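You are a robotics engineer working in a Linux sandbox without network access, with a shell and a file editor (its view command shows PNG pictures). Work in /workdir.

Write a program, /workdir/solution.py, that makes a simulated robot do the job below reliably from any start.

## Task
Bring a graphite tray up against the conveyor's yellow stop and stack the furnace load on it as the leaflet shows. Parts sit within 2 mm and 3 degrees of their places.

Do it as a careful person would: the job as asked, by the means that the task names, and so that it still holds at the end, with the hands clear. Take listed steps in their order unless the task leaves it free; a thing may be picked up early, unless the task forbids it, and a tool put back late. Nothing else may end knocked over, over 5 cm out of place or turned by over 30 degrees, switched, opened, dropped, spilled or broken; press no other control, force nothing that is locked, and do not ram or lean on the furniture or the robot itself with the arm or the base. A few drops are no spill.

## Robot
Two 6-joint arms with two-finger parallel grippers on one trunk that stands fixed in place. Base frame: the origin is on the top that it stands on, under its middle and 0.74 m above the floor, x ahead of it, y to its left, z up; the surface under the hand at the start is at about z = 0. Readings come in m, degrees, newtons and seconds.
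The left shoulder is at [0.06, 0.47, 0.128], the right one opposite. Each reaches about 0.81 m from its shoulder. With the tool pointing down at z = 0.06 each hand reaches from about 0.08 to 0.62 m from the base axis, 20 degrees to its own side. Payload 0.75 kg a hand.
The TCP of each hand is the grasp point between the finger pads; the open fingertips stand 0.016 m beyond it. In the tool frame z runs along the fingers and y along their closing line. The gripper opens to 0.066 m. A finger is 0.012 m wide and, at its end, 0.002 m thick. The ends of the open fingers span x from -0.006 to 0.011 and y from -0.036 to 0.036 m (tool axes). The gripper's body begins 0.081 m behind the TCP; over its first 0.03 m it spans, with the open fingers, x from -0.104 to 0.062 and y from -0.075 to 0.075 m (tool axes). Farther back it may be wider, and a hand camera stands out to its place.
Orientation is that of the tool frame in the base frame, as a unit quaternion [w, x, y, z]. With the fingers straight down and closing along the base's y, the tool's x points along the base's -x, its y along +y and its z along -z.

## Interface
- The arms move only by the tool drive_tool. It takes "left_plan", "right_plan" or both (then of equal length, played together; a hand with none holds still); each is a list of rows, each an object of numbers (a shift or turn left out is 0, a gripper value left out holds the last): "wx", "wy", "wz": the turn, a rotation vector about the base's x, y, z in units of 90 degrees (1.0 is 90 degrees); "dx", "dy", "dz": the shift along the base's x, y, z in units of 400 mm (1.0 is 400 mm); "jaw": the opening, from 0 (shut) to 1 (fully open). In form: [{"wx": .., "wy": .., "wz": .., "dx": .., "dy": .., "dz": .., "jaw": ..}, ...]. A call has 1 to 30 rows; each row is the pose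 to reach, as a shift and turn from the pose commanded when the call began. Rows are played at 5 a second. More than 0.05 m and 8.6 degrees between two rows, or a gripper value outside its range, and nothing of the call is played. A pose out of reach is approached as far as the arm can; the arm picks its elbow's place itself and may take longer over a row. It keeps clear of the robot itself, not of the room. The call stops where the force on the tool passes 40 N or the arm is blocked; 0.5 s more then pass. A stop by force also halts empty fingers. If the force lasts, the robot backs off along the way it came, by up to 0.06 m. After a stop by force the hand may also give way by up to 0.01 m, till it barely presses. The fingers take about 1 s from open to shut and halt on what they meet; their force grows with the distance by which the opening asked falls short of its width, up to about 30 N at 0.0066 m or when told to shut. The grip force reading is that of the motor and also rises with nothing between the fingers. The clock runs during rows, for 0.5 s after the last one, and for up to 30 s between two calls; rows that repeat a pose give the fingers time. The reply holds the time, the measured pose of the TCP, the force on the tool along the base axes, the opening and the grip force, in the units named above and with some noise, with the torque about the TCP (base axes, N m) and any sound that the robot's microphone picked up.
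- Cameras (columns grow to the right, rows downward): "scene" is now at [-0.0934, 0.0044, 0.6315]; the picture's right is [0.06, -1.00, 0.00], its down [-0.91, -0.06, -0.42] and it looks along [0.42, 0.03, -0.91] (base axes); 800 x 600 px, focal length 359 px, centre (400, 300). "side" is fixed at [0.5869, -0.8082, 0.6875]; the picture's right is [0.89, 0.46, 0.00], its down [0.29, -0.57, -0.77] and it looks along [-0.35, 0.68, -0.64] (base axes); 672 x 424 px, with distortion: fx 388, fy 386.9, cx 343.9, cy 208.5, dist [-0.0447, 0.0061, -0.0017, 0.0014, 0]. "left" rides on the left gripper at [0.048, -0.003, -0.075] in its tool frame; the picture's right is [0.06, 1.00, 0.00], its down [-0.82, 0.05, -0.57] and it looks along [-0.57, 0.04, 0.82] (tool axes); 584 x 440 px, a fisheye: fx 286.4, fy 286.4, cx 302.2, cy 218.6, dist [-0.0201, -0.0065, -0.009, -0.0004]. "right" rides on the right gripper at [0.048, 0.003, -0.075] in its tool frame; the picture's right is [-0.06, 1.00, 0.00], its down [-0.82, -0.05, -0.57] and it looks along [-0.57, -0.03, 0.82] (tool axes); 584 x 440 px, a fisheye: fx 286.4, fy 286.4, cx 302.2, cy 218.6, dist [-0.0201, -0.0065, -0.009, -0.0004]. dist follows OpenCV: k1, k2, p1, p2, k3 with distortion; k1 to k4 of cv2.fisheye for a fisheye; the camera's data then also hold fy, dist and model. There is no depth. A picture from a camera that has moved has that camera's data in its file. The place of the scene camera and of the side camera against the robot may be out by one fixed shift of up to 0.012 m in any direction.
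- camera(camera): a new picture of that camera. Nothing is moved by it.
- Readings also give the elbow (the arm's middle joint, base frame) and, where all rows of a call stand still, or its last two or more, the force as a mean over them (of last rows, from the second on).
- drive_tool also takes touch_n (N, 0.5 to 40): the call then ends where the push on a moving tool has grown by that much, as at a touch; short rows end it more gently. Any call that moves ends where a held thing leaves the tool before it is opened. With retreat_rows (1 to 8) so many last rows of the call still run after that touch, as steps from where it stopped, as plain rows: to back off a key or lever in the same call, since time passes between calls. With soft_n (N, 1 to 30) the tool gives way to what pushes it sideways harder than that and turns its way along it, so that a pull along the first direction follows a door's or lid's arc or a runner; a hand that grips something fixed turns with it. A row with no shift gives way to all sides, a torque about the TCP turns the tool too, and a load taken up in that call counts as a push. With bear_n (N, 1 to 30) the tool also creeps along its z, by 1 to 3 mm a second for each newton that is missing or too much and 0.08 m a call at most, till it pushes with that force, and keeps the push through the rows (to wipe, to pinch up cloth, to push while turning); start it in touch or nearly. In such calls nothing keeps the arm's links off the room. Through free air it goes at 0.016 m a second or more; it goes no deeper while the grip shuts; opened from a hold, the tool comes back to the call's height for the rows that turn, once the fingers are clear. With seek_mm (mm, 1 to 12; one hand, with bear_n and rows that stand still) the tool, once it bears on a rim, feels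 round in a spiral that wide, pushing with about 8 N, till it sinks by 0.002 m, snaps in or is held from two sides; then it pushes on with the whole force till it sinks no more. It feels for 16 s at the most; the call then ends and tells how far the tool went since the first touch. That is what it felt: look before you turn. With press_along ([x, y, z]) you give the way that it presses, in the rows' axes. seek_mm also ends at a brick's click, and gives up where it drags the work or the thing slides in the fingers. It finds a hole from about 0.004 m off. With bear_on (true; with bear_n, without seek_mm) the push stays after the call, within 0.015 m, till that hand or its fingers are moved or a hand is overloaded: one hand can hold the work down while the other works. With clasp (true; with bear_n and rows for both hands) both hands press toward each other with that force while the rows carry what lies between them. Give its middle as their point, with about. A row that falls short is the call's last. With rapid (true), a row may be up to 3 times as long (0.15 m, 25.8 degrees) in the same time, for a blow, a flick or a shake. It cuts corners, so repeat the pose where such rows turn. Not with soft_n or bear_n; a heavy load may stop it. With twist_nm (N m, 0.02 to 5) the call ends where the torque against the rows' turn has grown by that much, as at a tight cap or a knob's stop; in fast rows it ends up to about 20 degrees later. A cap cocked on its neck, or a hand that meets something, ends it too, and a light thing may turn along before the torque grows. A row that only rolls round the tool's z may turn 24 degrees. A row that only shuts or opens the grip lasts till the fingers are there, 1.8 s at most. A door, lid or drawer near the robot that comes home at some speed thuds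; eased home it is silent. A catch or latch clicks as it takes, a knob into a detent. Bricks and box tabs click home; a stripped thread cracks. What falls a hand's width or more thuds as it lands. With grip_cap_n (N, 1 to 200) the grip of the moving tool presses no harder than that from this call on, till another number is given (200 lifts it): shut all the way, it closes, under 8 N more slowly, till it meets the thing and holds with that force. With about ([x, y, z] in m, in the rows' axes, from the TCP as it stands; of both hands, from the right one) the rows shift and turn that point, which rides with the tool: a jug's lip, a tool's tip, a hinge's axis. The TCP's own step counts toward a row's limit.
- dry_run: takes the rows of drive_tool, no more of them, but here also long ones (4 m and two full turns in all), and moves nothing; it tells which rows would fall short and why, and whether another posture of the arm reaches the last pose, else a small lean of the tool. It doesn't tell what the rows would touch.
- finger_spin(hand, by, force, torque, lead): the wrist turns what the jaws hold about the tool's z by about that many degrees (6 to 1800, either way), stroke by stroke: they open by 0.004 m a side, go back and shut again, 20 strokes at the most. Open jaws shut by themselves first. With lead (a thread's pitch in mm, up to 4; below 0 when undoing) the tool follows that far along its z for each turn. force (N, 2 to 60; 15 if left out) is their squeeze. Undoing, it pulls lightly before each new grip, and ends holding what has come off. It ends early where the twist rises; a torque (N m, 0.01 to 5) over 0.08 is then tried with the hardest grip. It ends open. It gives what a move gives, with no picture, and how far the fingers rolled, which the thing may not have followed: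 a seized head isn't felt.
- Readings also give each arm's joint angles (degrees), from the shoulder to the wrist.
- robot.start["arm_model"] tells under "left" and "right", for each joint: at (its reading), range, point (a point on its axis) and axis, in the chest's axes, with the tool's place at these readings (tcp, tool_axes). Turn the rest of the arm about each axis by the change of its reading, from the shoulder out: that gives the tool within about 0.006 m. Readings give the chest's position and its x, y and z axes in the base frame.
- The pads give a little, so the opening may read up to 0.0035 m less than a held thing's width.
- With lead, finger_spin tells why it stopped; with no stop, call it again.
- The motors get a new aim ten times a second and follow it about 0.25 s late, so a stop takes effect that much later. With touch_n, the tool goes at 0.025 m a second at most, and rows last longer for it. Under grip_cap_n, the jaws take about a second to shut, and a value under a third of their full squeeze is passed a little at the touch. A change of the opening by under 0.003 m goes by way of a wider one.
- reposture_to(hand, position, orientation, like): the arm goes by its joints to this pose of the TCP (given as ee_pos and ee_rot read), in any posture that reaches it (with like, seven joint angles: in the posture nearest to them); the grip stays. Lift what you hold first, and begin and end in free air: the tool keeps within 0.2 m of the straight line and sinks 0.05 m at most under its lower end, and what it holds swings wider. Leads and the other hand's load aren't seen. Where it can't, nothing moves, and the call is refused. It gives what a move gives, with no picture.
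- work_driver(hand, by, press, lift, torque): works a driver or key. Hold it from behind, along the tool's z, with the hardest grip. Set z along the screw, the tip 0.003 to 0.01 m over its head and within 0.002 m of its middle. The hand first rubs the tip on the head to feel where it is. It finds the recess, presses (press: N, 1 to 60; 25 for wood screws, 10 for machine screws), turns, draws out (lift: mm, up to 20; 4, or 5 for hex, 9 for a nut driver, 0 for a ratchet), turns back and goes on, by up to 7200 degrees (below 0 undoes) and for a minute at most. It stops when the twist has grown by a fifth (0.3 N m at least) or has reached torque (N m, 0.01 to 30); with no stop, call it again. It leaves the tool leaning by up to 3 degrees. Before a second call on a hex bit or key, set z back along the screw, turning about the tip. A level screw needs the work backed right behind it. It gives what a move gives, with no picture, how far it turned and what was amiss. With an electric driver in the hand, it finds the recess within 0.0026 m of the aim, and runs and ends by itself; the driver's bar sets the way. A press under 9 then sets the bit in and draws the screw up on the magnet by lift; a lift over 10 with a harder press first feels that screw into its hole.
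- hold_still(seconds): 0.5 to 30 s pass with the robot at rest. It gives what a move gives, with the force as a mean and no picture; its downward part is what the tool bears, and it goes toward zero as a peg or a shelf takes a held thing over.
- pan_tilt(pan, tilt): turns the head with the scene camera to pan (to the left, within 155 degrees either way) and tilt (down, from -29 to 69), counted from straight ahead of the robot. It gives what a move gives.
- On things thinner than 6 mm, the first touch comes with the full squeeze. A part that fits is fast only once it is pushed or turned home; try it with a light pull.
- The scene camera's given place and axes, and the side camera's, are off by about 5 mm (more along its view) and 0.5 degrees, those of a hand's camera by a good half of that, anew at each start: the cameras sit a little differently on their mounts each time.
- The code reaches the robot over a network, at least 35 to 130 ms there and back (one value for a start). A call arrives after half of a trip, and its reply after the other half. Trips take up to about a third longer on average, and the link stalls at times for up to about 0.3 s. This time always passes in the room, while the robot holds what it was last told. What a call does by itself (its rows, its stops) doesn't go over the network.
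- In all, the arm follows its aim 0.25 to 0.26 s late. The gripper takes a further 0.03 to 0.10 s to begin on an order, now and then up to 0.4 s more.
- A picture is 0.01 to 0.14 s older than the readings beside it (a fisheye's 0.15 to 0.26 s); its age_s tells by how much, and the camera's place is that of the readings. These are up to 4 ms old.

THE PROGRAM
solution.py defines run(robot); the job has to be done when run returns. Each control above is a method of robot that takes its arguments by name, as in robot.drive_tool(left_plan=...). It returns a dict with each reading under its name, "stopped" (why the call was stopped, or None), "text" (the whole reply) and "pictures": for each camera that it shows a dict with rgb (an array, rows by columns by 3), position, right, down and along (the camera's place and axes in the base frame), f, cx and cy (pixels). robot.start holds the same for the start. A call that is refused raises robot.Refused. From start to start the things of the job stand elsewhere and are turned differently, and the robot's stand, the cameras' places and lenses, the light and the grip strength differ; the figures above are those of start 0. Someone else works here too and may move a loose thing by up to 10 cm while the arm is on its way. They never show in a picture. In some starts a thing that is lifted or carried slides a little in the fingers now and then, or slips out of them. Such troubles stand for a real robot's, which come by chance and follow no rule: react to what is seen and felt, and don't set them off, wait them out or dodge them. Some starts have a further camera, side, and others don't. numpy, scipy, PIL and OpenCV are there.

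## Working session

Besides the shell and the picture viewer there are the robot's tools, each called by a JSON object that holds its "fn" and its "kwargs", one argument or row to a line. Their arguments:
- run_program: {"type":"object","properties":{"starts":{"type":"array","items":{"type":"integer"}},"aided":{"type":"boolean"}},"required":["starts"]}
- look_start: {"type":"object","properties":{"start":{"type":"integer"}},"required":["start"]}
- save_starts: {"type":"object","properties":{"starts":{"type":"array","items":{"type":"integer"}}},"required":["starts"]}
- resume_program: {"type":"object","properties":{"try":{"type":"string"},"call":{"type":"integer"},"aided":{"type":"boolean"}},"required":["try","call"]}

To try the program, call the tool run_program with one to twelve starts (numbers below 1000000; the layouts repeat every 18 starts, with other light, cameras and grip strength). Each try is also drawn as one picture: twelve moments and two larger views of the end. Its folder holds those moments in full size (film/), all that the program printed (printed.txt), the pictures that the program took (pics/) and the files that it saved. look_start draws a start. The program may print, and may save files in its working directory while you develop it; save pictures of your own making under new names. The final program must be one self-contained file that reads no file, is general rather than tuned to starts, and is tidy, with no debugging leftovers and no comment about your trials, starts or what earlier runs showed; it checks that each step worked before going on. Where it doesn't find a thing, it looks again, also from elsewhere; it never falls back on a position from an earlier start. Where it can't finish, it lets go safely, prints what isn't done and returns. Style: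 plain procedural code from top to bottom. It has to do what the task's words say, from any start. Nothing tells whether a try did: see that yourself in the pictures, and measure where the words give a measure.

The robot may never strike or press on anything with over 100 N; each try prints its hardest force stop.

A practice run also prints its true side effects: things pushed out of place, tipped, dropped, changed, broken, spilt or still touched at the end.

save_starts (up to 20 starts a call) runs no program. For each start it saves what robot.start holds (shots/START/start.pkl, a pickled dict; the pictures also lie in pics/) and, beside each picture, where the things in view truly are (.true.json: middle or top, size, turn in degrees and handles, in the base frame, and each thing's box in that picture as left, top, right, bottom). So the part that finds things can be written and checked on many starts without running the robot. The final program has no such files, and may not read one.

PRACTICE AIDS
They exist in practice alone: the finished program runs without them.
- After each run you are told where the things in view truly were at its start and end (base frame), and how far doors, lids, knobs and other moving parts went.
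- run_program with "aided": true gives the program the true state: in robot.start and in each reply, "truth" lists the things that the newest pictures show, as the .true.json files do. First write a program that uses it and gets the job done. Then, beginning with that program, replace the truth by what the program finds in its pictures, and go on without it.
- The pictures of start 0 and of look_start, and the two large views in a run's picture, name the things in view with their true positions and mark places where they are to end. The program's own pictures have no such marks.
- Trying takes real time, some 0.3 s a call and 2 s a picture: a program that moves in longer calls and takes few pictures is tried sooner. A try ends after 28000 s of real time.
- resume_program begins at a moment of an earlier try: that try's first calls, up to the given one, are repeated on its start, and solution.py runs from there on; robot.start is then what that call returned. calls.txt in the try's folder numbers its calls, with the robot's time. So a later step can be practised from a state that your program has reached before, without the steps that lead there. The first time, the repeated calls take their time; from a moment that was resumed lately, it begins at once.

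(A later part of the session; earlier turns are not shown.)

```bash
cd /workdir && ls && wc -l src/*.py && cat src/a_base.py src/b_arm.py
```

```text
__pycache__
build.sh
dbg.py
devlib.py
ed.py
exp1.py
exp2.py
exp3.py
exp4.py
expfull.py
frozen
geo.py
hooks.py
kin.py
main.py
mk.sh
mont.py
pics
replay.py
runs
shots
solution.py
src
start0
tmp
vis.py
  360 src/a_base.py
  294 src/b_arm.py
  649 src/c_see.py
  666 src/d_job.py
 1969 total
"""Brings a graphite tray up against the conveyor's stop and stacks the furnace load on it.

The load, as the leaflet shows it: six rings in the tray's pockets, four posts in its corner
seats, the second tray on the posts, and six bushes in that tray's pockets.

Both arms are calibrated against the conveyor from their own pictures. Things are located by
fitting models of their edges to those pictures, and every grip and path is checked against a
model of the room. Lengths are in metres and angles in radians; a pose is a 4 x 4 matrix.
"""
from itertools import product
from types import SimpleNamespace as Record

import cv2
import numpy as np
from numpy.linalg import inv, norm
from scipy.spatial import ConvexHull
from scipy.spatial.transform import Rotation

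MM = 0.001
DEG = np.pi / 180

# The conveyor. Origin: on the table under the middle of the stop's inner face; y along the belt.
BELT_TOP, BELT_END = 46 * MM, 637 * MM
RAIL_IN, RAIL_OUT, RAIL_TOP, RAIL_START = 88.7 * MM, 105.8 * MM, 55.3 * MM, -29.4 * MM
STOP_HALF, STOP_BACK, STOP_TOP = 88.1 * MM, -23.7 * MM, 67.4 * MM

# A tray. Origin: the middle of its top face; y along its length.
TRAY_X, TRAY_Y, TRAY_THICK = 85 * MM, 122.5 * MM, 7 * MM
HANDLE_X, HANDLE_Y, HANDLE_TOP = 6.6 * MM, 34.5 * MM, 19.2 * MM
POCKETS = [(x * MM, y * MM) for y in (58, 0, -58) for x in (48, -48)]
SEATS = [(x * MM, y * MM) for y in (104, -104) for x in (66, -66)]
POCKET_RADIUS, SEAT_RADIUS, HOLE_RADIUS, RECESS = 15.75 * MM, 10.6 * MM, 5.7 * MM, 3 * MM

# The parts. Origin: the middle of the bottom face. `steps` are (radius, bottom, top); `rims` and
# `bore` are the (radius, height) at which the rounded edges show; `tips` is the height of the
# fingertips in a grip, and `width` the size that they grip. A part rights itself from a lean of
# `rights`; a fallen one rests at one of the leans `falls` and is gripped at the height `waist`.
SHAPES = {
    "ring": Record(count=6, steps=MM * np.array([(15, 0, 14)]), tips=6 * MM, width=30 * MM,
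                   rights=41 * DEG, falls=[90 * DEG], waist=7 * MM,
                   rims=MM * np.array([(14.83, 1.2), (14.75, 12.85)]), bore=MM * np.array([(9.1, 0.5), (9, 13.5)])),
    "post": Record(count=4, steps=MM * np.array([(10, 0, 33), (5, 33, 40)]), tips=19 * MM, width=20 * MM,
                   rights=21 * DEG, falls=[90 * DEG], waist=20 * MM,
                   rims=MM * np.array([(9.9, 0.3), (9.96, 32.7), (4.9, 33.2), (4.85, 37.7), (2.3, 39.8)]), bore=[]),
    "bush": Record(count=6, steps=MM * np.array([(15, 0, 5), (10, 5, 22)]), tips=10.5 * MM, width=20 * MM,
                   rights=41 * DEG, falls=[106 * DEG, 180 * DEG], waist=15 * MM,
                   rims=MM * np.array([(14.85, 1.2), (14.8, 4.2), (10.1, 5.3), (9.63, 21)]), bore=MM * np.array([(6, 0.5), (6, 21.5)])),
}
TALLEST_PART, PIN, STOREY, STACK_TOP = 41 * MM, 7 * MM, 37 * MM, 115 * MM

# The leaflet, a card that leans back. Origin: the middle of its bottom edge; y along that edge.
CARD_HALF, CARD_TOP, CARD_LEAN = 210 * MM, 262 * MM, 0.55

# The hand and the arm. Joints: swing, shoulder, elbow, forearm roll, wrist pitch, tool roll.
FULL_OPENING, TIP_X, TIP_Z = 66 * MM, 2 * MM, 16 * MM
JOINT_AXES = (2, 1, 1, 0, 1, 0)
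JOINT_LOW = DEG * np.array([-150, -178, 18, -120, 15, -168])
JOINT_HIGH = DEG * np.array([150, -11, 163, 120, 121, 168])
JOINT_SLACK = DEG * np.array([0.2, 0.55, 0.35, 0.15, 0.2, 0.15])
JOINT_PLAY = DEG * np.array([0.1, 0.1, 0.1, 0.3, 0.3, 0.3])
JOINT_LEAD = DEG * np.array([1.0, 1.4, 1.8, 1.5, 1.8, 1.5])
TILTS = DEG * np.arange(-20, 31, 5)
HOVER = 50 * MM

# The bench stands in a corner: no part of an arm goes farther ahead or to the left than this.
LIMIT_AHEAD, LIMIT_LEFT = 0.72, 0.585

GREY, YELLOW, GREEN, BLUE, UNSEEN = range(5)
MOST_SETBACKS = 25
RANDOM = np.random.default_rng(0)


class Setback(Exception):
    """A step that did not work out."""


# ---------------------------------------------------------------- poses and solids

def frame(position=(0, 0, 0), turn=(0, 0, 0)):
    """The pose (or poses) with this position and rotation vector."""
    position, turn = np.broadcast_arrays(np.asarray(position, float), np.asarray(turn, float))
    pose = np.zeros(position.shape[:-1] + (4, 4))
    pose[..., :3, :3] = Rotation.from_rotvec(turn.reshape(-1, 3).copy()).as_matrix().reshape(turn.shape + (3,))
    pose[..., :3, 3] = position
    pose[..., 3, 3] = 1
    return pose


def twist(six):
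    return frame(six[..., :3], six[..., 3:])


def planar(three):
    return twist(three @ np.eye(6)[[0, 1, 5]])


def spin(axis, angle):
    return frame(turn=np.multiply.outer(angle, np.eye(3)[axis]))


def turn_of(pose):
    return Rotation.from_matrix(pose[..., :3, :3]).as_rotvec()


def lean_of(pose):
    return np.arccos(np.clip(pose[2, 2], -1, 1))


def carry(pose, points):
    """The points, given in the pose's own frame, in its parent frame."""
    points = np.asarray(points, float)
    if points.ndim == 1:
        return pose[..., :3, :3] @ points + pose[..., :3, 3]
    return points @ np.swapaxes(pose[..., :3, :3], -1, -2) + pose[..., None, :3, 3]


def raised(pose, height):
    return frame((0, 0, height)) @ pose


def box(x0, x1, y0, y1, z0, z1):
    """A solid is a list of planes, each with its outward normal."""
    return np.array([[-1, 0, 0, x0], [1, 0, 0, -x1], [0, -1, 0, y0], [0, 1, 0, -y1], [0, 0, -1, z0], [0, 0, 1, -z1]], float)


def drum(radius, z0, z1, sides=12):
    a = np.arange(sides) * 2 * np.pi / sides
    return np.vstack([np.c_[np.cos(a), np.sin(a), 0 * a, 0 * a - radius], [0, 0, -1, z0], [0, 0, 1, -z1]])


def hull(points):
    return np.unique(np.round(ConvexHull(points).equations, 7), axis=0)


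def placed(pose, solids):
    back = inv(pose)
    return [solid @ back for solid in solids]


def distance(points, solids):
    """A lower bound on each point's distance from the nearest solid; negative inside."""
    flat = np.asarray(points, np.float32).reshape(-1, 3).T
    least = np.full(flat.shape[1], 1, np.float32)
    for solid in solids:
        solid = solid.astype(np.float32)
        least = np.minimum(least, (solid[:, :3] @ flat + solid[:, 3:]).max(0))
    return least.reshape(np.shape(points)[:-1])


def cast(eye, rays, solids, grow=0.0):
    """For each ray from the eye: how many of its lengths to the first solid, and which that is."""
    depth, which = np.full(len(rays), np.inf), np.full(len(rays), -1)
    for index, solid in enumerate(solids):
        height = (solid[:, :3] @ eye + solid[:, 3] - grow)[:, None]
        rate = solid[:, :3] @ rays.T + 1e-15
        meets = -height / rate
        enter = np.where(rate < 0, meets, 0).max(0)
        first = (enter < np.where(rate > 0, meets, np.inf).min(0)) & (enter < depth)
        depth[first], which[first] = enter[first], index
    return depth, which


def hidden(eye, points, solids, grow=0.0):
    return cast(eye, points - eye, solids, grow)[0] < 1


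def grid(*axes):
    return np.stack(np.meshgrid(*axes, indexing="ij"), -1).reshape(-1, len(axes)).astype(float)


def hoop(radius, z, count):
    a = np.arange(count) * 2 * np.pi / count
    return np.c_[radius * np.cos(a), radius * np.sin(a), 0 * a + z]


# ---------------------------------------------------------------- models of the things

def line(a, b, count):
    """An edge is a list of short pieces: start, end, whether it is a dark line, and its weight."""
    points = np.linspace(a, b, count + 1)
    return np.c_[points[:-1], points[1:], np.zeros(count), np.ones(count)]


def circle(centre, radius, count=40, dark=False):
    points = hoop(radius / np.cos(np.pi / count), 0, count) + centre
    return np.c_[points, np.roll(points, -1, 0), np.full(count, dark), np.ones(count)]


def rectangle(x0, x1, y0, y1, z, counts):
    corners = [(x0, y0, z), (x1, y0, z), (x1, y1, z), (x0, y1, z)]
    return np.vstack([line(corners[i], corners[(i + 1) % 4], counts[i % 2]) for i in range(4)])


def middles(edges):
    return (edges[:, :3] + edges[:, 3:6]) / 2


def weighted(edges, weight):
    return np.c_[edges[:, :7], edges[:, 7] * weight]


def facing(edges, eye):
    """For an anticlockwise outline: the sine of the angle at which its outer wall is seen."""
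    outward, view = np.cross(edges[:, 3:6] - edges[:, :3], (0, 0, 1)), eye - middles(edges)
    return (outward * view).sum(1) / norm(outward, axis=1) / norm(view, axis=1)


def wall_angle(edges, eye, height):
    """The angle that the outer wall of this height takes up at the eye."""
    return facing(edges, eye) * height / norm(eye - middles(edges), axis=1)


def conveyor_edges(eye):
    foot = line((TRAY_X, 0, BELT_TOP), (-TRAY_X, 0, BELT_TOP), 50)
    return np.vstack([rectangle(-RAIL_OUT, -RAIL_IN, RAIL_START, BELT_END, RAIL_TOP, (4, 150)),
                      rectangle(RAIL_IN, RAIL_OUT, RAIL_START, BELT_END, RAIL_TOP, (4, 150)),
                      rectangle(-STOP_HALF, STOP_HALF, STOP_BACK, 0, STOP_TOP, (50, 6)),
                      weighted(foot, facing(foot, eye) > 0.05)])


def conveyor_solids():
    """The stop, the two rails, the belt and the motor."""
    return [box(-STOP_HALF, STOP_HALF, STOP_BACK, 0, 0, STOP_TOP),
            box(-RAIL_OUT, -RAIL_IN, RAIL_START, BELT_END, 0, RAIL_TOP),
            box(RAIL_IN, RAIL_OUT, RAIL_START, BELT_END, 0, RAIL_TOP),
            box(-RAIL_IN, RAIL_IN, 0, BELT_END, 0, BELT_TOP),
            box(RAIL_OUT, 0.16, 0.45, BELT_END, 0, 0.06)]


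def tray_edges(eye, aloft=False):
    """A wall too thin to be resolved shows as one dark line, a thicker one as two edges. The long
    sides count only when the tray is aloft, for on the belt they run too near the rails."""
    thin, edges = 0.6 * DEG, []
    for (x, y), radius in [(xy, POCKET_RADIUS) for xy in POCKETS] + [(xy, SEAT_RADIUS) for xy in SEATS]:
        middle = circle((x, y, -RECESS / 2), radius, dark=True)
        wall = -wall_angle(middle, eye, RECESS) / thin
        edges += [weighted(middle, (wall > 0.1) & (wall < 1)),
                  weighted(circle((x, y, 0), radius), (wall >= 1) + 0.3 * (wall < -0.1)),
                  weighted(circle((x, y, -RECESS), radius), wall >= 1)]
    for x, y in SEATS:
        if norm(eye[:2] - (x, y)) < eye[2]:
            top = circle((x, y, -RECESS), HOLE_RADIUS, 24)
            edges += [weighted(top, facing(top, eye) > 0.15),
                      weighted(circle((x, y, -TRAY_THICK), HOLE_RADIUS, 24), facing(top, eye) < -0.2)]
    top, foot = (rectangle(-TRAY_X, TRAY_X, -TRAY_Y, TRAY_Y, z, (54, 70)) for z in (0, -TRAY_THICK))
    wall, counts = wall_angle(top, eye, TRAY_THICK) / thin, aloft | (np.abs(middles(top)[:, 0]) < 0.08)
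    edges += [weighted(top, counts & ((wall < 0) | (wall > 1))), weighted(foot, counts & (wall > 1))]
    top, foot = (rectangle(-HANDLE_X, HANDLE_X, -HANDLE_Y, HANDLE_Y, z, (4, 20)) for z in (HANDLE_TOP, 0))
    seen = facing(top, eye)
    return np.vstack(edges + [weighted(top, (seen > 0.1) + 0.3 * (seen < 0)), weighted(foot, seen > 0.1)])


def tray_solids():
    return [box(-TRAY_X, TRAY_X, -TRAY_Y, TRAY_Y, -TRAY_THICK, -RECESS),
            box(-HANDLE_X, HANDLE_X, -HANDLE_Y, HANDLE_Y, 0, HANDLE_TOP)]


def part_edges(kind, eye):
    """The rims and the outline of a part's walls, as far as the part itself does not hide them."""
    shape = SHAPES[kind]
    edges = [circle((0, 0, z), radius, int(radius / 0.35 / MM)) for radius, z in [*shape.rims, *shape.bore]]
    if kind == "post":
        edges[3] = weighted(edges[3], facing(edges[3], eye) < -0.15)
    for low, high in zip(shape.rims, shape.rims[1:]):
        if high[1] - low[1] > 4 * MM and norm(eye[:2]) > low[0]:
            for side in (-1, 1):
                a = np.arctan2(eye[1], eye[0]) + side * np.arccos(low[0] / norm(eye[:2]))
                edges.append(line(*[(r * np.cos(a), r * np.sin(a), z) for r, z in (low, high)], int((high[1] - low[1]) / 2 / MM)))
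    edges = np.vstack(edges)
    toward = eye - middles(edges)
    way = middles(edges)[:, None] + (toward / norm(toward, axis=1, keepdims=True))[:, None] * np.arange(1, 45)[:, None] * MM
    radius = np.hypot(way[..., 0], way[..., 1])
    within = radius < np.interp(way[..., 2], *shape.rims.T[::-1], 0, 0) - 0.25 * MM
    hollow = radius < shape.bore[0, 0] + 0.25 * MM if len(shape.bore) else False
    return edges[(edges[:, 7] > 0) & ~(within > hollow).any(1)]


def part_solids(kind):
    return [drum(*step) for step in SHAPES[kind].steps]


def card_solid():
    card = hull([(x, y, z) for x, z in ((0, 0), (CARD_LEAN * CARD_TOP, CARD_TOP), (0.2, 0)) for y in (-CARD_HALF, CARD_HALF)])
    return card - (0, 0, 0, 5 * MM)


def finger_corners(opening, side, back):
    """The four corners of a finger's section, this far back from its tip."""
    front, rear = 5.8 * MM + 0.19 * back, -2.4 * MM - 0.36 * back
    inner, outer = opening / 2 + 0.1 * back, opening / 2 + 2 * MM + 0.43 * back
    return np.array([(x, side * y, TIP_Z - back) for x in (front, rear) for y in (inner, outer)])


def knuckle_corners(opening, side):
    outline = ((-28, -55), (-24, -40), (18, -38), (25, -41), (28, -49), (25, -57), (17, -80), (-20, -85))
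    return np.array([(x * MM, side * (opening / 2 + y * MM), z * MM) for x, z in outline for y in (6, 28)])


def finger_edges(opening):
    edges = []
    for side in (-1, 1):
        tip, root = finger_corners(opening, side, 0), finger_corners(opening, side, 25 * MM)
        edges += [line(tip[0], tip[2], 8), line(tip[1], root[1], 16), line(tip[2], root[2], 16)]
    return np.vstack(edges)


def finger_solids(opening):
    fingers = [np.vstack([finger_corners(opening, side, back) for back in (0, 56 * MM)]) for side in (-1, 1)]
    knuckles = [knuckle_corners(opening, side) for side in (-1, 1)]
    return [hull(points) for points in fingers + knuckles] + [box(-0.104, 0.02, -0.075, 0.075, -0.12, -0.075)]


def hand_points(opening):
    """Points all over the fingers, the camera, the gripper's body and the wrist."""
    fingers = [finger_corners(opening, side, back) for side in (-1, 1) for back in np.arange(0, 56, 5) * MM]
    knuckles = [knuckle_corners(opening, side) for side in (-1, 1)]
    camera = grid((0.033, 0.064), (-0.016, 0.016), (-0.09, -0.062))
    under = grid(np.linspace(-0.104, 0.062, 11), np.linspace(-0.075, 0.075, 10), [-0.081])
    upper = grid((-0.11, -0.02, 0.062), (-0.075, 0, 0.075), [-0.14])
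    return np.vstack(fingers + knuckles + [camera, under, upper, hoop(0.05, -0.19, 8), hoop(0.05, -0.24, 8)])


def thing_points(kind):
    if kind == "tray":
        return middles(rectangle(-TRAY_X, TRAY_X, -TRAY_Y, TRAY_Y, -TRAY_THICK, (12, 16)))
    return np.vstack([hoop(radius, z, 12) for radius, bottom, top in SHAPES[kind].steps for z in (bottom, top)])


def half_way(kind):
    return np.array([0, 0, SHAPES[kind].steps[-1, 2] / 2])


def centre_of(part):
    return carry(part.pose, half_way(part.kind))


def fallen(part):
    return lean_of(part.pose) > 25 * DEG


def resting(kind, heading, lean):
    """A part's pose with its middle above the origin and its lowest point level with it."""
    pose = spin(2, heading) @ spin(1, lean) @ frame(-half_way(kind))
    return raised(pose, -carry(pose, thing_points(kind))[:, 2].min())


def thing_solids(thing):
    return placed(thing.pose, tray_solids() if thing.kind == "tray" else part_solids(thing.kind))


def room_solids(w):
    """What stands fixed: the conveyor, the leaflet, the walls, and the robot's own mast and feet."""
    return placed(w.conveyor, conveyor_solids()) + placed(w.card, [card_solid()]) + w.fixtures


def obstacles(w, but=None):
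    things = [thing for thing in w.trays + w.parts if thing is not but and not thing.held]
    return room_solids(w) + [solid for thing in things for solid in thing_solids(thing)] + w.reserved


# ---------------------------------------------------------------- the arms

def read_pose(reading, name):
    w, x, y, z = reading[name + "_ee_rot"]
    return frame(reading[name + "_ee_pos"], Rotation.from_quat([x, y, z, w]).as_rotvec())


def camera_pose(data):
    axes = Rotation.from_matrix(np.array([data["right"], data["down"], data["along"]], float).T)
    return frame(data["position"], axes.as_rotvec())


def new_arm(start, name, index):
    """`offsets`, `base` and `mount` are what calibration finds; `aim` is the pose last commanded."""
    model = start["arm_model"][name]
    shoulder, elbow, wrist, tcp = np.array([model["point"][i] for i in (1, 3, 5)] + [model["tcp"]])
    arm = Record(name=name, index=index, shoulder=shoulder + start["chest position"],
                 links=(0, norm(elbow - shoulder), norm(wrist - elbow), 0, norm(tcp - wrist), 0),
                 offsets=np.zeros(6), base=np.eye(4), slack=np.zeros(6), bias=np.zeros(6),
                 aim=read_pose(start, name), adrift=True, parked=False, holds=None, grip=None, grasp=None,
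                 stance=None, righting=False, unloaded=None, pictured_at=np.zeros(6))
    arm.mount = inv(arm.aim) @ camera_pose(start["pictures"][name])
    take_reading(arm, start)
    arm.came_from = arm.joints
    return arm


def chain(arm, joints):
    """The frames of the six joints and of the tool, on the arm as it is drawn."""
    pose, frames = frame(arm.shoulder), []
    for i, axis in enumerate(JOINT_AXES):
        frames.append(pose @ spin(axis, joints[..., i]))
        pose = frames[-1] @ frame((arm.links[i], 0, 0))
    return frames + [pose @ spin(1, 90 * DEG)]


def unchain(arm, pose):
    """The joint angles for a pose of the drawn arm; the elbow comes out straight if it is too far."""
    _, upper, fore, _, hand, _ = arm.links
    x, y, z = np.moveaxis(carry(pose, (0, 0, -hand)) - arm.shoulder, -1, 0)
    bend = np.arccos(np.clip((x * x + y * y + z * z - upper ** 2 - fore ** 2) / (2 * upper * fore), -1, 1))
    swing = np.arctan2(y, x)
    pitch = -np.arctan2(z, np.hypot(x, y)) - np.arctan2(fore * np.sin(bend), upper + fore * np.cos(bend))
    rest = spin(1, -pitch - bend) @ spin(2, -swing) @ pose @ spin(1, -90 * DEG)
    return np.stack([swing, pitch, bend, np.arctan2(rest[..., 1, 0], -rest[..., 2, 0]),
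                     np.arccos(np.clip(rest[..., 0, 0], -1, 1)), np.arctan2(rest[..., 0, 1], rest[..., 0, 2])], -1)


def tool_at(arm, joints=None):
    """Where the tool truly is at these joint readings (by default the present ones)."""
    return arm.base @ chain(arm, (arm.joints if joints is None else joints) + arm.offsets)[-1]


def joints_for(arm, pose):
    return unchain(arm, inv(arm.base) @ pose) - arm.offsets


def elbow_clear(arm, joints):
    """Whether the back of the elbow, which sticks out behind a folded arm, stays off the wall."""
    corners = carry(chain(arm, joints)[1], grid([0.294], (-0.045, 0.045), [0.089]))
    return corners[..., 1].max(-1) < LIMIT_LEFT


def strain(arm, joints):
    """A cost for an awkward posture; infinite for one that the arm cannot take."""
    cost = np.maximum(0, 45 * DEG - joints[..., 2]) / (8 * DEG) + np.abs(joints[..., 5]) / (70 * DEG)
    return np.where(((joints > JOINT_LOW) & (joints < JOINT_HIGH)).all(-1) & elbow_clear(arm, joints), cost, np.inf)


def pointing(heading, tilt, roll=0.0):
    """The tool pointing down with its camera behind it, tilted toward the heading and rolled."""
    return spin(2, heading) @ spin(1, np.pi - tilt) @ spin(0, roll)


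def heading_to(arm, point):
    return np.arctan2(point[1] - arm.shoulder[1], point[0] - arm.shoulder[0])


def take_reading(arm, reading):
    arm.reading = reading
    arm.joints = unchain(arm, read_pose(reading, arm.name))
    arm.opening = reading[arm.name + "_grip_width"]
    if arm.holds:
        arm.holds.pose = tool_at(arm) @ arm.grip


def drive(w, arm, path, opening=None):
    """Plays rows of joint angles. Each joint is led by its friction's slack in the way that it turns."""
    commands, last = [], arm.joints if len(path) == 1 else path[0]
    for joints in path:
        arm.slack = np.where(np.abs(joints - last) > 1e-5, np.sign(joints - last) * JOINT_SLACK, arm.slack)
        commands.append(joints + arm.slack + arm.bias)
        last = joints
    command(w, arm, chain(arm, np.array(commands))[-1], opening)


def command(w, arm, poses, opening=None):
    """Sends poses of the drawn arm, in calls that keep to the limits."""
    steps, last = [], arm.aim
    for pose in poses:
        shift, turn = pose[:3, 3] - last[:3, 3], turn_of(pose @ inv(last))
        count = int(max(norm(shift) / 0.048, norm(turn) / (8.3 * DEG))) + 1
        steps += [frame(last[:3, 3] + share * shift, share * turn) @ frame(turn=turn_of(last))
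                  for share in np.arange(1, count + 1) / count]
        last = pose
    while steps:
        rows, start = [], arm.aim
        while steps and len(rows) < 30 and norm(turn_of(arm.aim @ inv(start))) < 160 * DEG:
            arm.aim = steps.pop(0)
            values = np.r_[(arm.aim[:3, 3] - start[:3, 3]) / 0.4, turn_of(arm.aim @ inv(start)) / (90 * DEG)]
            rows.append(dict(zip(("dx", "dy", "dz", "wx", "wy", "wz"), values.tolist())))
            if opening is not None:
                rows[-1]["jaw"] = float(min(1, opening / FULL_OPENING))
        take_reading(arm, w.robot.drive_tool(**{arm.name + "_plan": rows}))
        arm.parked = False
        if arm.reading["stopped"]:
            arm.aim, arm.adrift = read_pose(arm.reading, arm.name), True
            raise Setback(f"the {arm.name} arm was stopped ({arm.reading['stopped']})")
        if has_slipped(arm):
            raise Setback(f"the {arm.holds.kind} has slipped out of the {arm.name} hand")


def has_slipped(arm):
    return arm.holds is not None and arm.opening < 8 * MM


def set_jaws(w, arm, opening):
    command(w, arm, [arm.aim], opening)


def relax(w, arm):
    """Takes the push off whatever the hand bears on, without moving it."""
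    arm.slack = np.zeros(6)
    command(w, arm, chain(arm, (arm.joints + arm.bias)[None])[-1])


def take_up_aim(w, arm):
    """Commands an absolute pose in free air, so that later shifts start from a known one."""
    arm.aim = read_pose(arm.reading, arm.name)
    x, y, z, real = Rotation.from_matrix(arm.aim[:3, :3]).as_quat().tolist()
    try:
        take_reading(arm, w.robot.reposture_to(hand=arm.name, position=arm.aim[:3, 3].tolist(), orientation=[real, x, y, z],
                                               like=[float(a) for a in arm.reading[arm.name + "_joint angles"]]))
    except w.robot.Refused:
        pass
    arm.adrift = False


def eased(count):
    share = np.arange(count + 1) / count
    return (share - np.sin(2 * np.pi * share) / (4 * np.pi))[:, None]


def sweep(arm, start, goal):
    """Rows that turn all joints evenly from start to goal."""
    poses = tool_at(arm, np.linspace(start, goal, 6))
    length = norm(np.diff(poses[:, :3, 3], axis=0), axis=1).sum()
    turn = norm(turn_of(poses[1:] @ inv(poses[:-1])), axis=1).sum()
    return start + eased(int(max(length / 0.026, turn / (5.3 * DEG))) + 2) * (goal - start)


def straight(arm, start, goal, stride=8 * MM):
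    """Rows that take the tool along a straight line between two poses."""
    move = inv(start) @ goal
    share = eased(int(max(norm(move[:3, 3]) / stride, norm(turn_of(move)) / (4 * DEG))) + 2)
    return joints_for(arm, start @ frame(share * move[:3, 3], share * turn_of(move)))


def moving_points(arm, opening):
    held = [carry(arm.grip, thing_points(arm.holds.kind))] if arm.holds else []
    return np.vstack([hand_points(opening)] + held)


def clearance(poses, points, solids):
    return distance(carry(poses, points), solids).min(-1)


def loose_parts_layer():
    """Keeps the hands above the height at which parts may stand unseen."""
    return box(-1, 1, -1, 1, -1, TALLEST_PART)


def lifted_to(arm, joints, height, radius):
    """The joint angles with the tool at least this high and, if given, this far from the shoulder."""
    pose = tool_at(arm, joints)
    out = np.r_[pose[:2, 3] - arm.shoulder[:2], 0]
    shift = (0, 0, max(0, height - pose[2, 3])) + out * ((radius or norm(out)) / norm(out) - 1)
    return np.clip(joints_for(arm, frame(shift) @ pose), JOINT_LOW, JOINT_HIGH)


def find_way(w, arm, start, goal, opening):
    """The lowest way between two sets of joint angles that keeps clear of everything, or else the
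    best there is; and by how much it falls short of the room wanted."""
    points, solids = moving_points(arm, opening), obstacles(w) + [loose_parts_layer()]
    ends = tool_at(arm, np.array([start, goal]))
    room_at_ends = clearance(ends, points, solids)
    least, way = np.inf, None
    for radius, height in product((None, 0.42, 0.32, 0.26), (0, 0.085, 0.11, 0.135, 0.16, 0.2, 0.25)):
        stations = [start, lifted_to(arm, start, height, radius), lifted_to(arm, goal, height, radius), goal]
        path = np.vstack([sweep(arm, a, b)[1:] for a, b in zip(stations, stations[1:]) if np.abs(a - b).max() > 1e-4] + [goal])
        poses = tool_at(arm, np.vstack([path, (path[1:] + path[:-1]) / 2]))
        from_ends = norm(poses[:, None, :3, 3] - ends[:, :3, 3], axis=2)
        wanted = np.minimum(15 * MM, (room_at_ends - 2 * MM + 0.15 * from_ends).min(1))
        lack = (wanted - clearance(poses, points, solids)).max() + (not elbow_clear(arm, path).all())
        if lack < least:
            least, way = lack, path
        if lack <= 0:
            break
    return way, least


def parking(arm):
    return joints_for(arm, frame((arm.shoulder[0] + 0.28, arm.shoulder[1], 0.22)) @ pointing(0.0, 0.0))


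def route(w, arm, goal, opening):
    """Like find_way, but by way of the arm's last or its parking place where that is clearer."""
    best = find_way(w, arm, arm.joints, goal, opening)
    for via in (arm.came_from, parking(arm)):
        if best[1] > 2 * MM:
            (first, a), (second, b) = find_way(w, arm, arm.joints, via, opening), find_way(w, arm, via, goal, opening)
            best = min(best, (np.vstack([first, second]), max(a, b) + MM), key=lambda way: way[1])
    return best


def travel(w, arm, goal, opening=None):
    if arm.adrift and tool_at(arm)[2, 3] > 0.1 and not arm.holds:
        take_up_aim(w, arm)
    way, lack = route(w, arm, goal, max(arm.opening, opening or 0))
    if lack > 10 * MM:
        raise Setback(f"the {arm.name} arm has no clear way")
    arm.came_from = arm.joints
    drive(w, arm, np.vstack([arm.joints, way]), opening)


def park(w, arm):
    """Draws the arm back over its own side of the table."""
    travel(w, arm, parking(arm), None if arm.holds else FULL_OPENING)
    arm.parked = True


def go(w, arm, goal, opening=None):
    """Travels once the other arm is out of the way."""
    other = w.arms[1 - arm.index]
    if not other.parked:
        park(w, other)
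    travel(w, arm, goal, opening)


def lead_in(arm, goal, onward):
    """Joint offsets from which to come in, so that every joint is still turning as it arrives and
    stops where its friction always leaves it, while the tool hardly swerves. If the tool is to move
    on from there, each joint comes in the way that it will go on turning."""
    pose = tool_at(arm, goal)
    rates = (tool_at(arm, goal + 1e-4 * np.eye(6))[:, :3, 3] - pose[:3, 3]) / 1e-4
    natural = goal - joints_for(arm, frame(5 * MM * np.asarray(onward)) @ pose)
    leads = np.array(list(product((-1, 1), [0], *[(-1, 1)] * 4))) * JOINT_LEAD
    leads[:, 1] = np.clip((14 * MM - leads @ rates[:, 2]) / rates[1, 2], -3.5 * DEG, -JOINT_LEAD[1])
    shift = leads @ rates
    swerve = norm(shift[:, :2], axis=1) / np.maximum(shift[:, 2], 1e-4)
    against = (np.sign(leads) != np.sign(natural)) @ np.abs(natural) / (0.5 * DEG)
    return leads[np.argmin(swerve + against)], rates[1]


def settle(w, arm, goal, tolerance, tries, onward=(0, 0, 0)):
    """Brings the arm to these joint angles from just above, and learns its bias from each miss."""
    lead, fall = lead_in(arm, goal, onward)
    shares = np.array([1, 1, 0.7, 0.45, 0.27, 0.14, 0.06, 0.02, 0, 0])[:, None]
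    for done in range(tries):
        drive(w, arm, np.vstack([arm.joints, goal + shares * lead]))
        miss = tool_at(arm)[:3, 3] - tool_at(arm, goal)[:3, 3]
        aside = norm(miss - fall * miss[2] / fall[2])
        arm.bias += (goal - arm.joints) * (0.8 if aside > 2 * MM or abs(miss[2]) > 5 * MM else 1 / (done + 1.6))
        if aside < tolerance * (1 + done / 5) and abs(miss[2]) < 3.5 * MM:
            return


def shift_tool(w, arm, shift, stride=4 * MM):
    here = tool_at(arm)
    drive(w, arm, straight(arm, here, frame(shift) @ here, stride))


def dipped(arm, joints, depth):
    """The joint angles with the tool lowered by the shoulder alone."""
    return joints + np.eye(6)[1] * depth / norm(tool_at(arm, joints)[:2, 3] - arm.shoulder[:2])


def dip(w, arm, depth):
    """Lowers the hand by the shoulder alone, so that the other joints stay where they are."""
    start = unchain(arm, arm.aim)
    path = start + eased(int(abs(depth) / (3 * MM)) + 2)[1:] * (dipped(arm, start, depth) - start)
    command(w, arm, chain(arm, np.vstack([path, path[-1]]))[-1])
```

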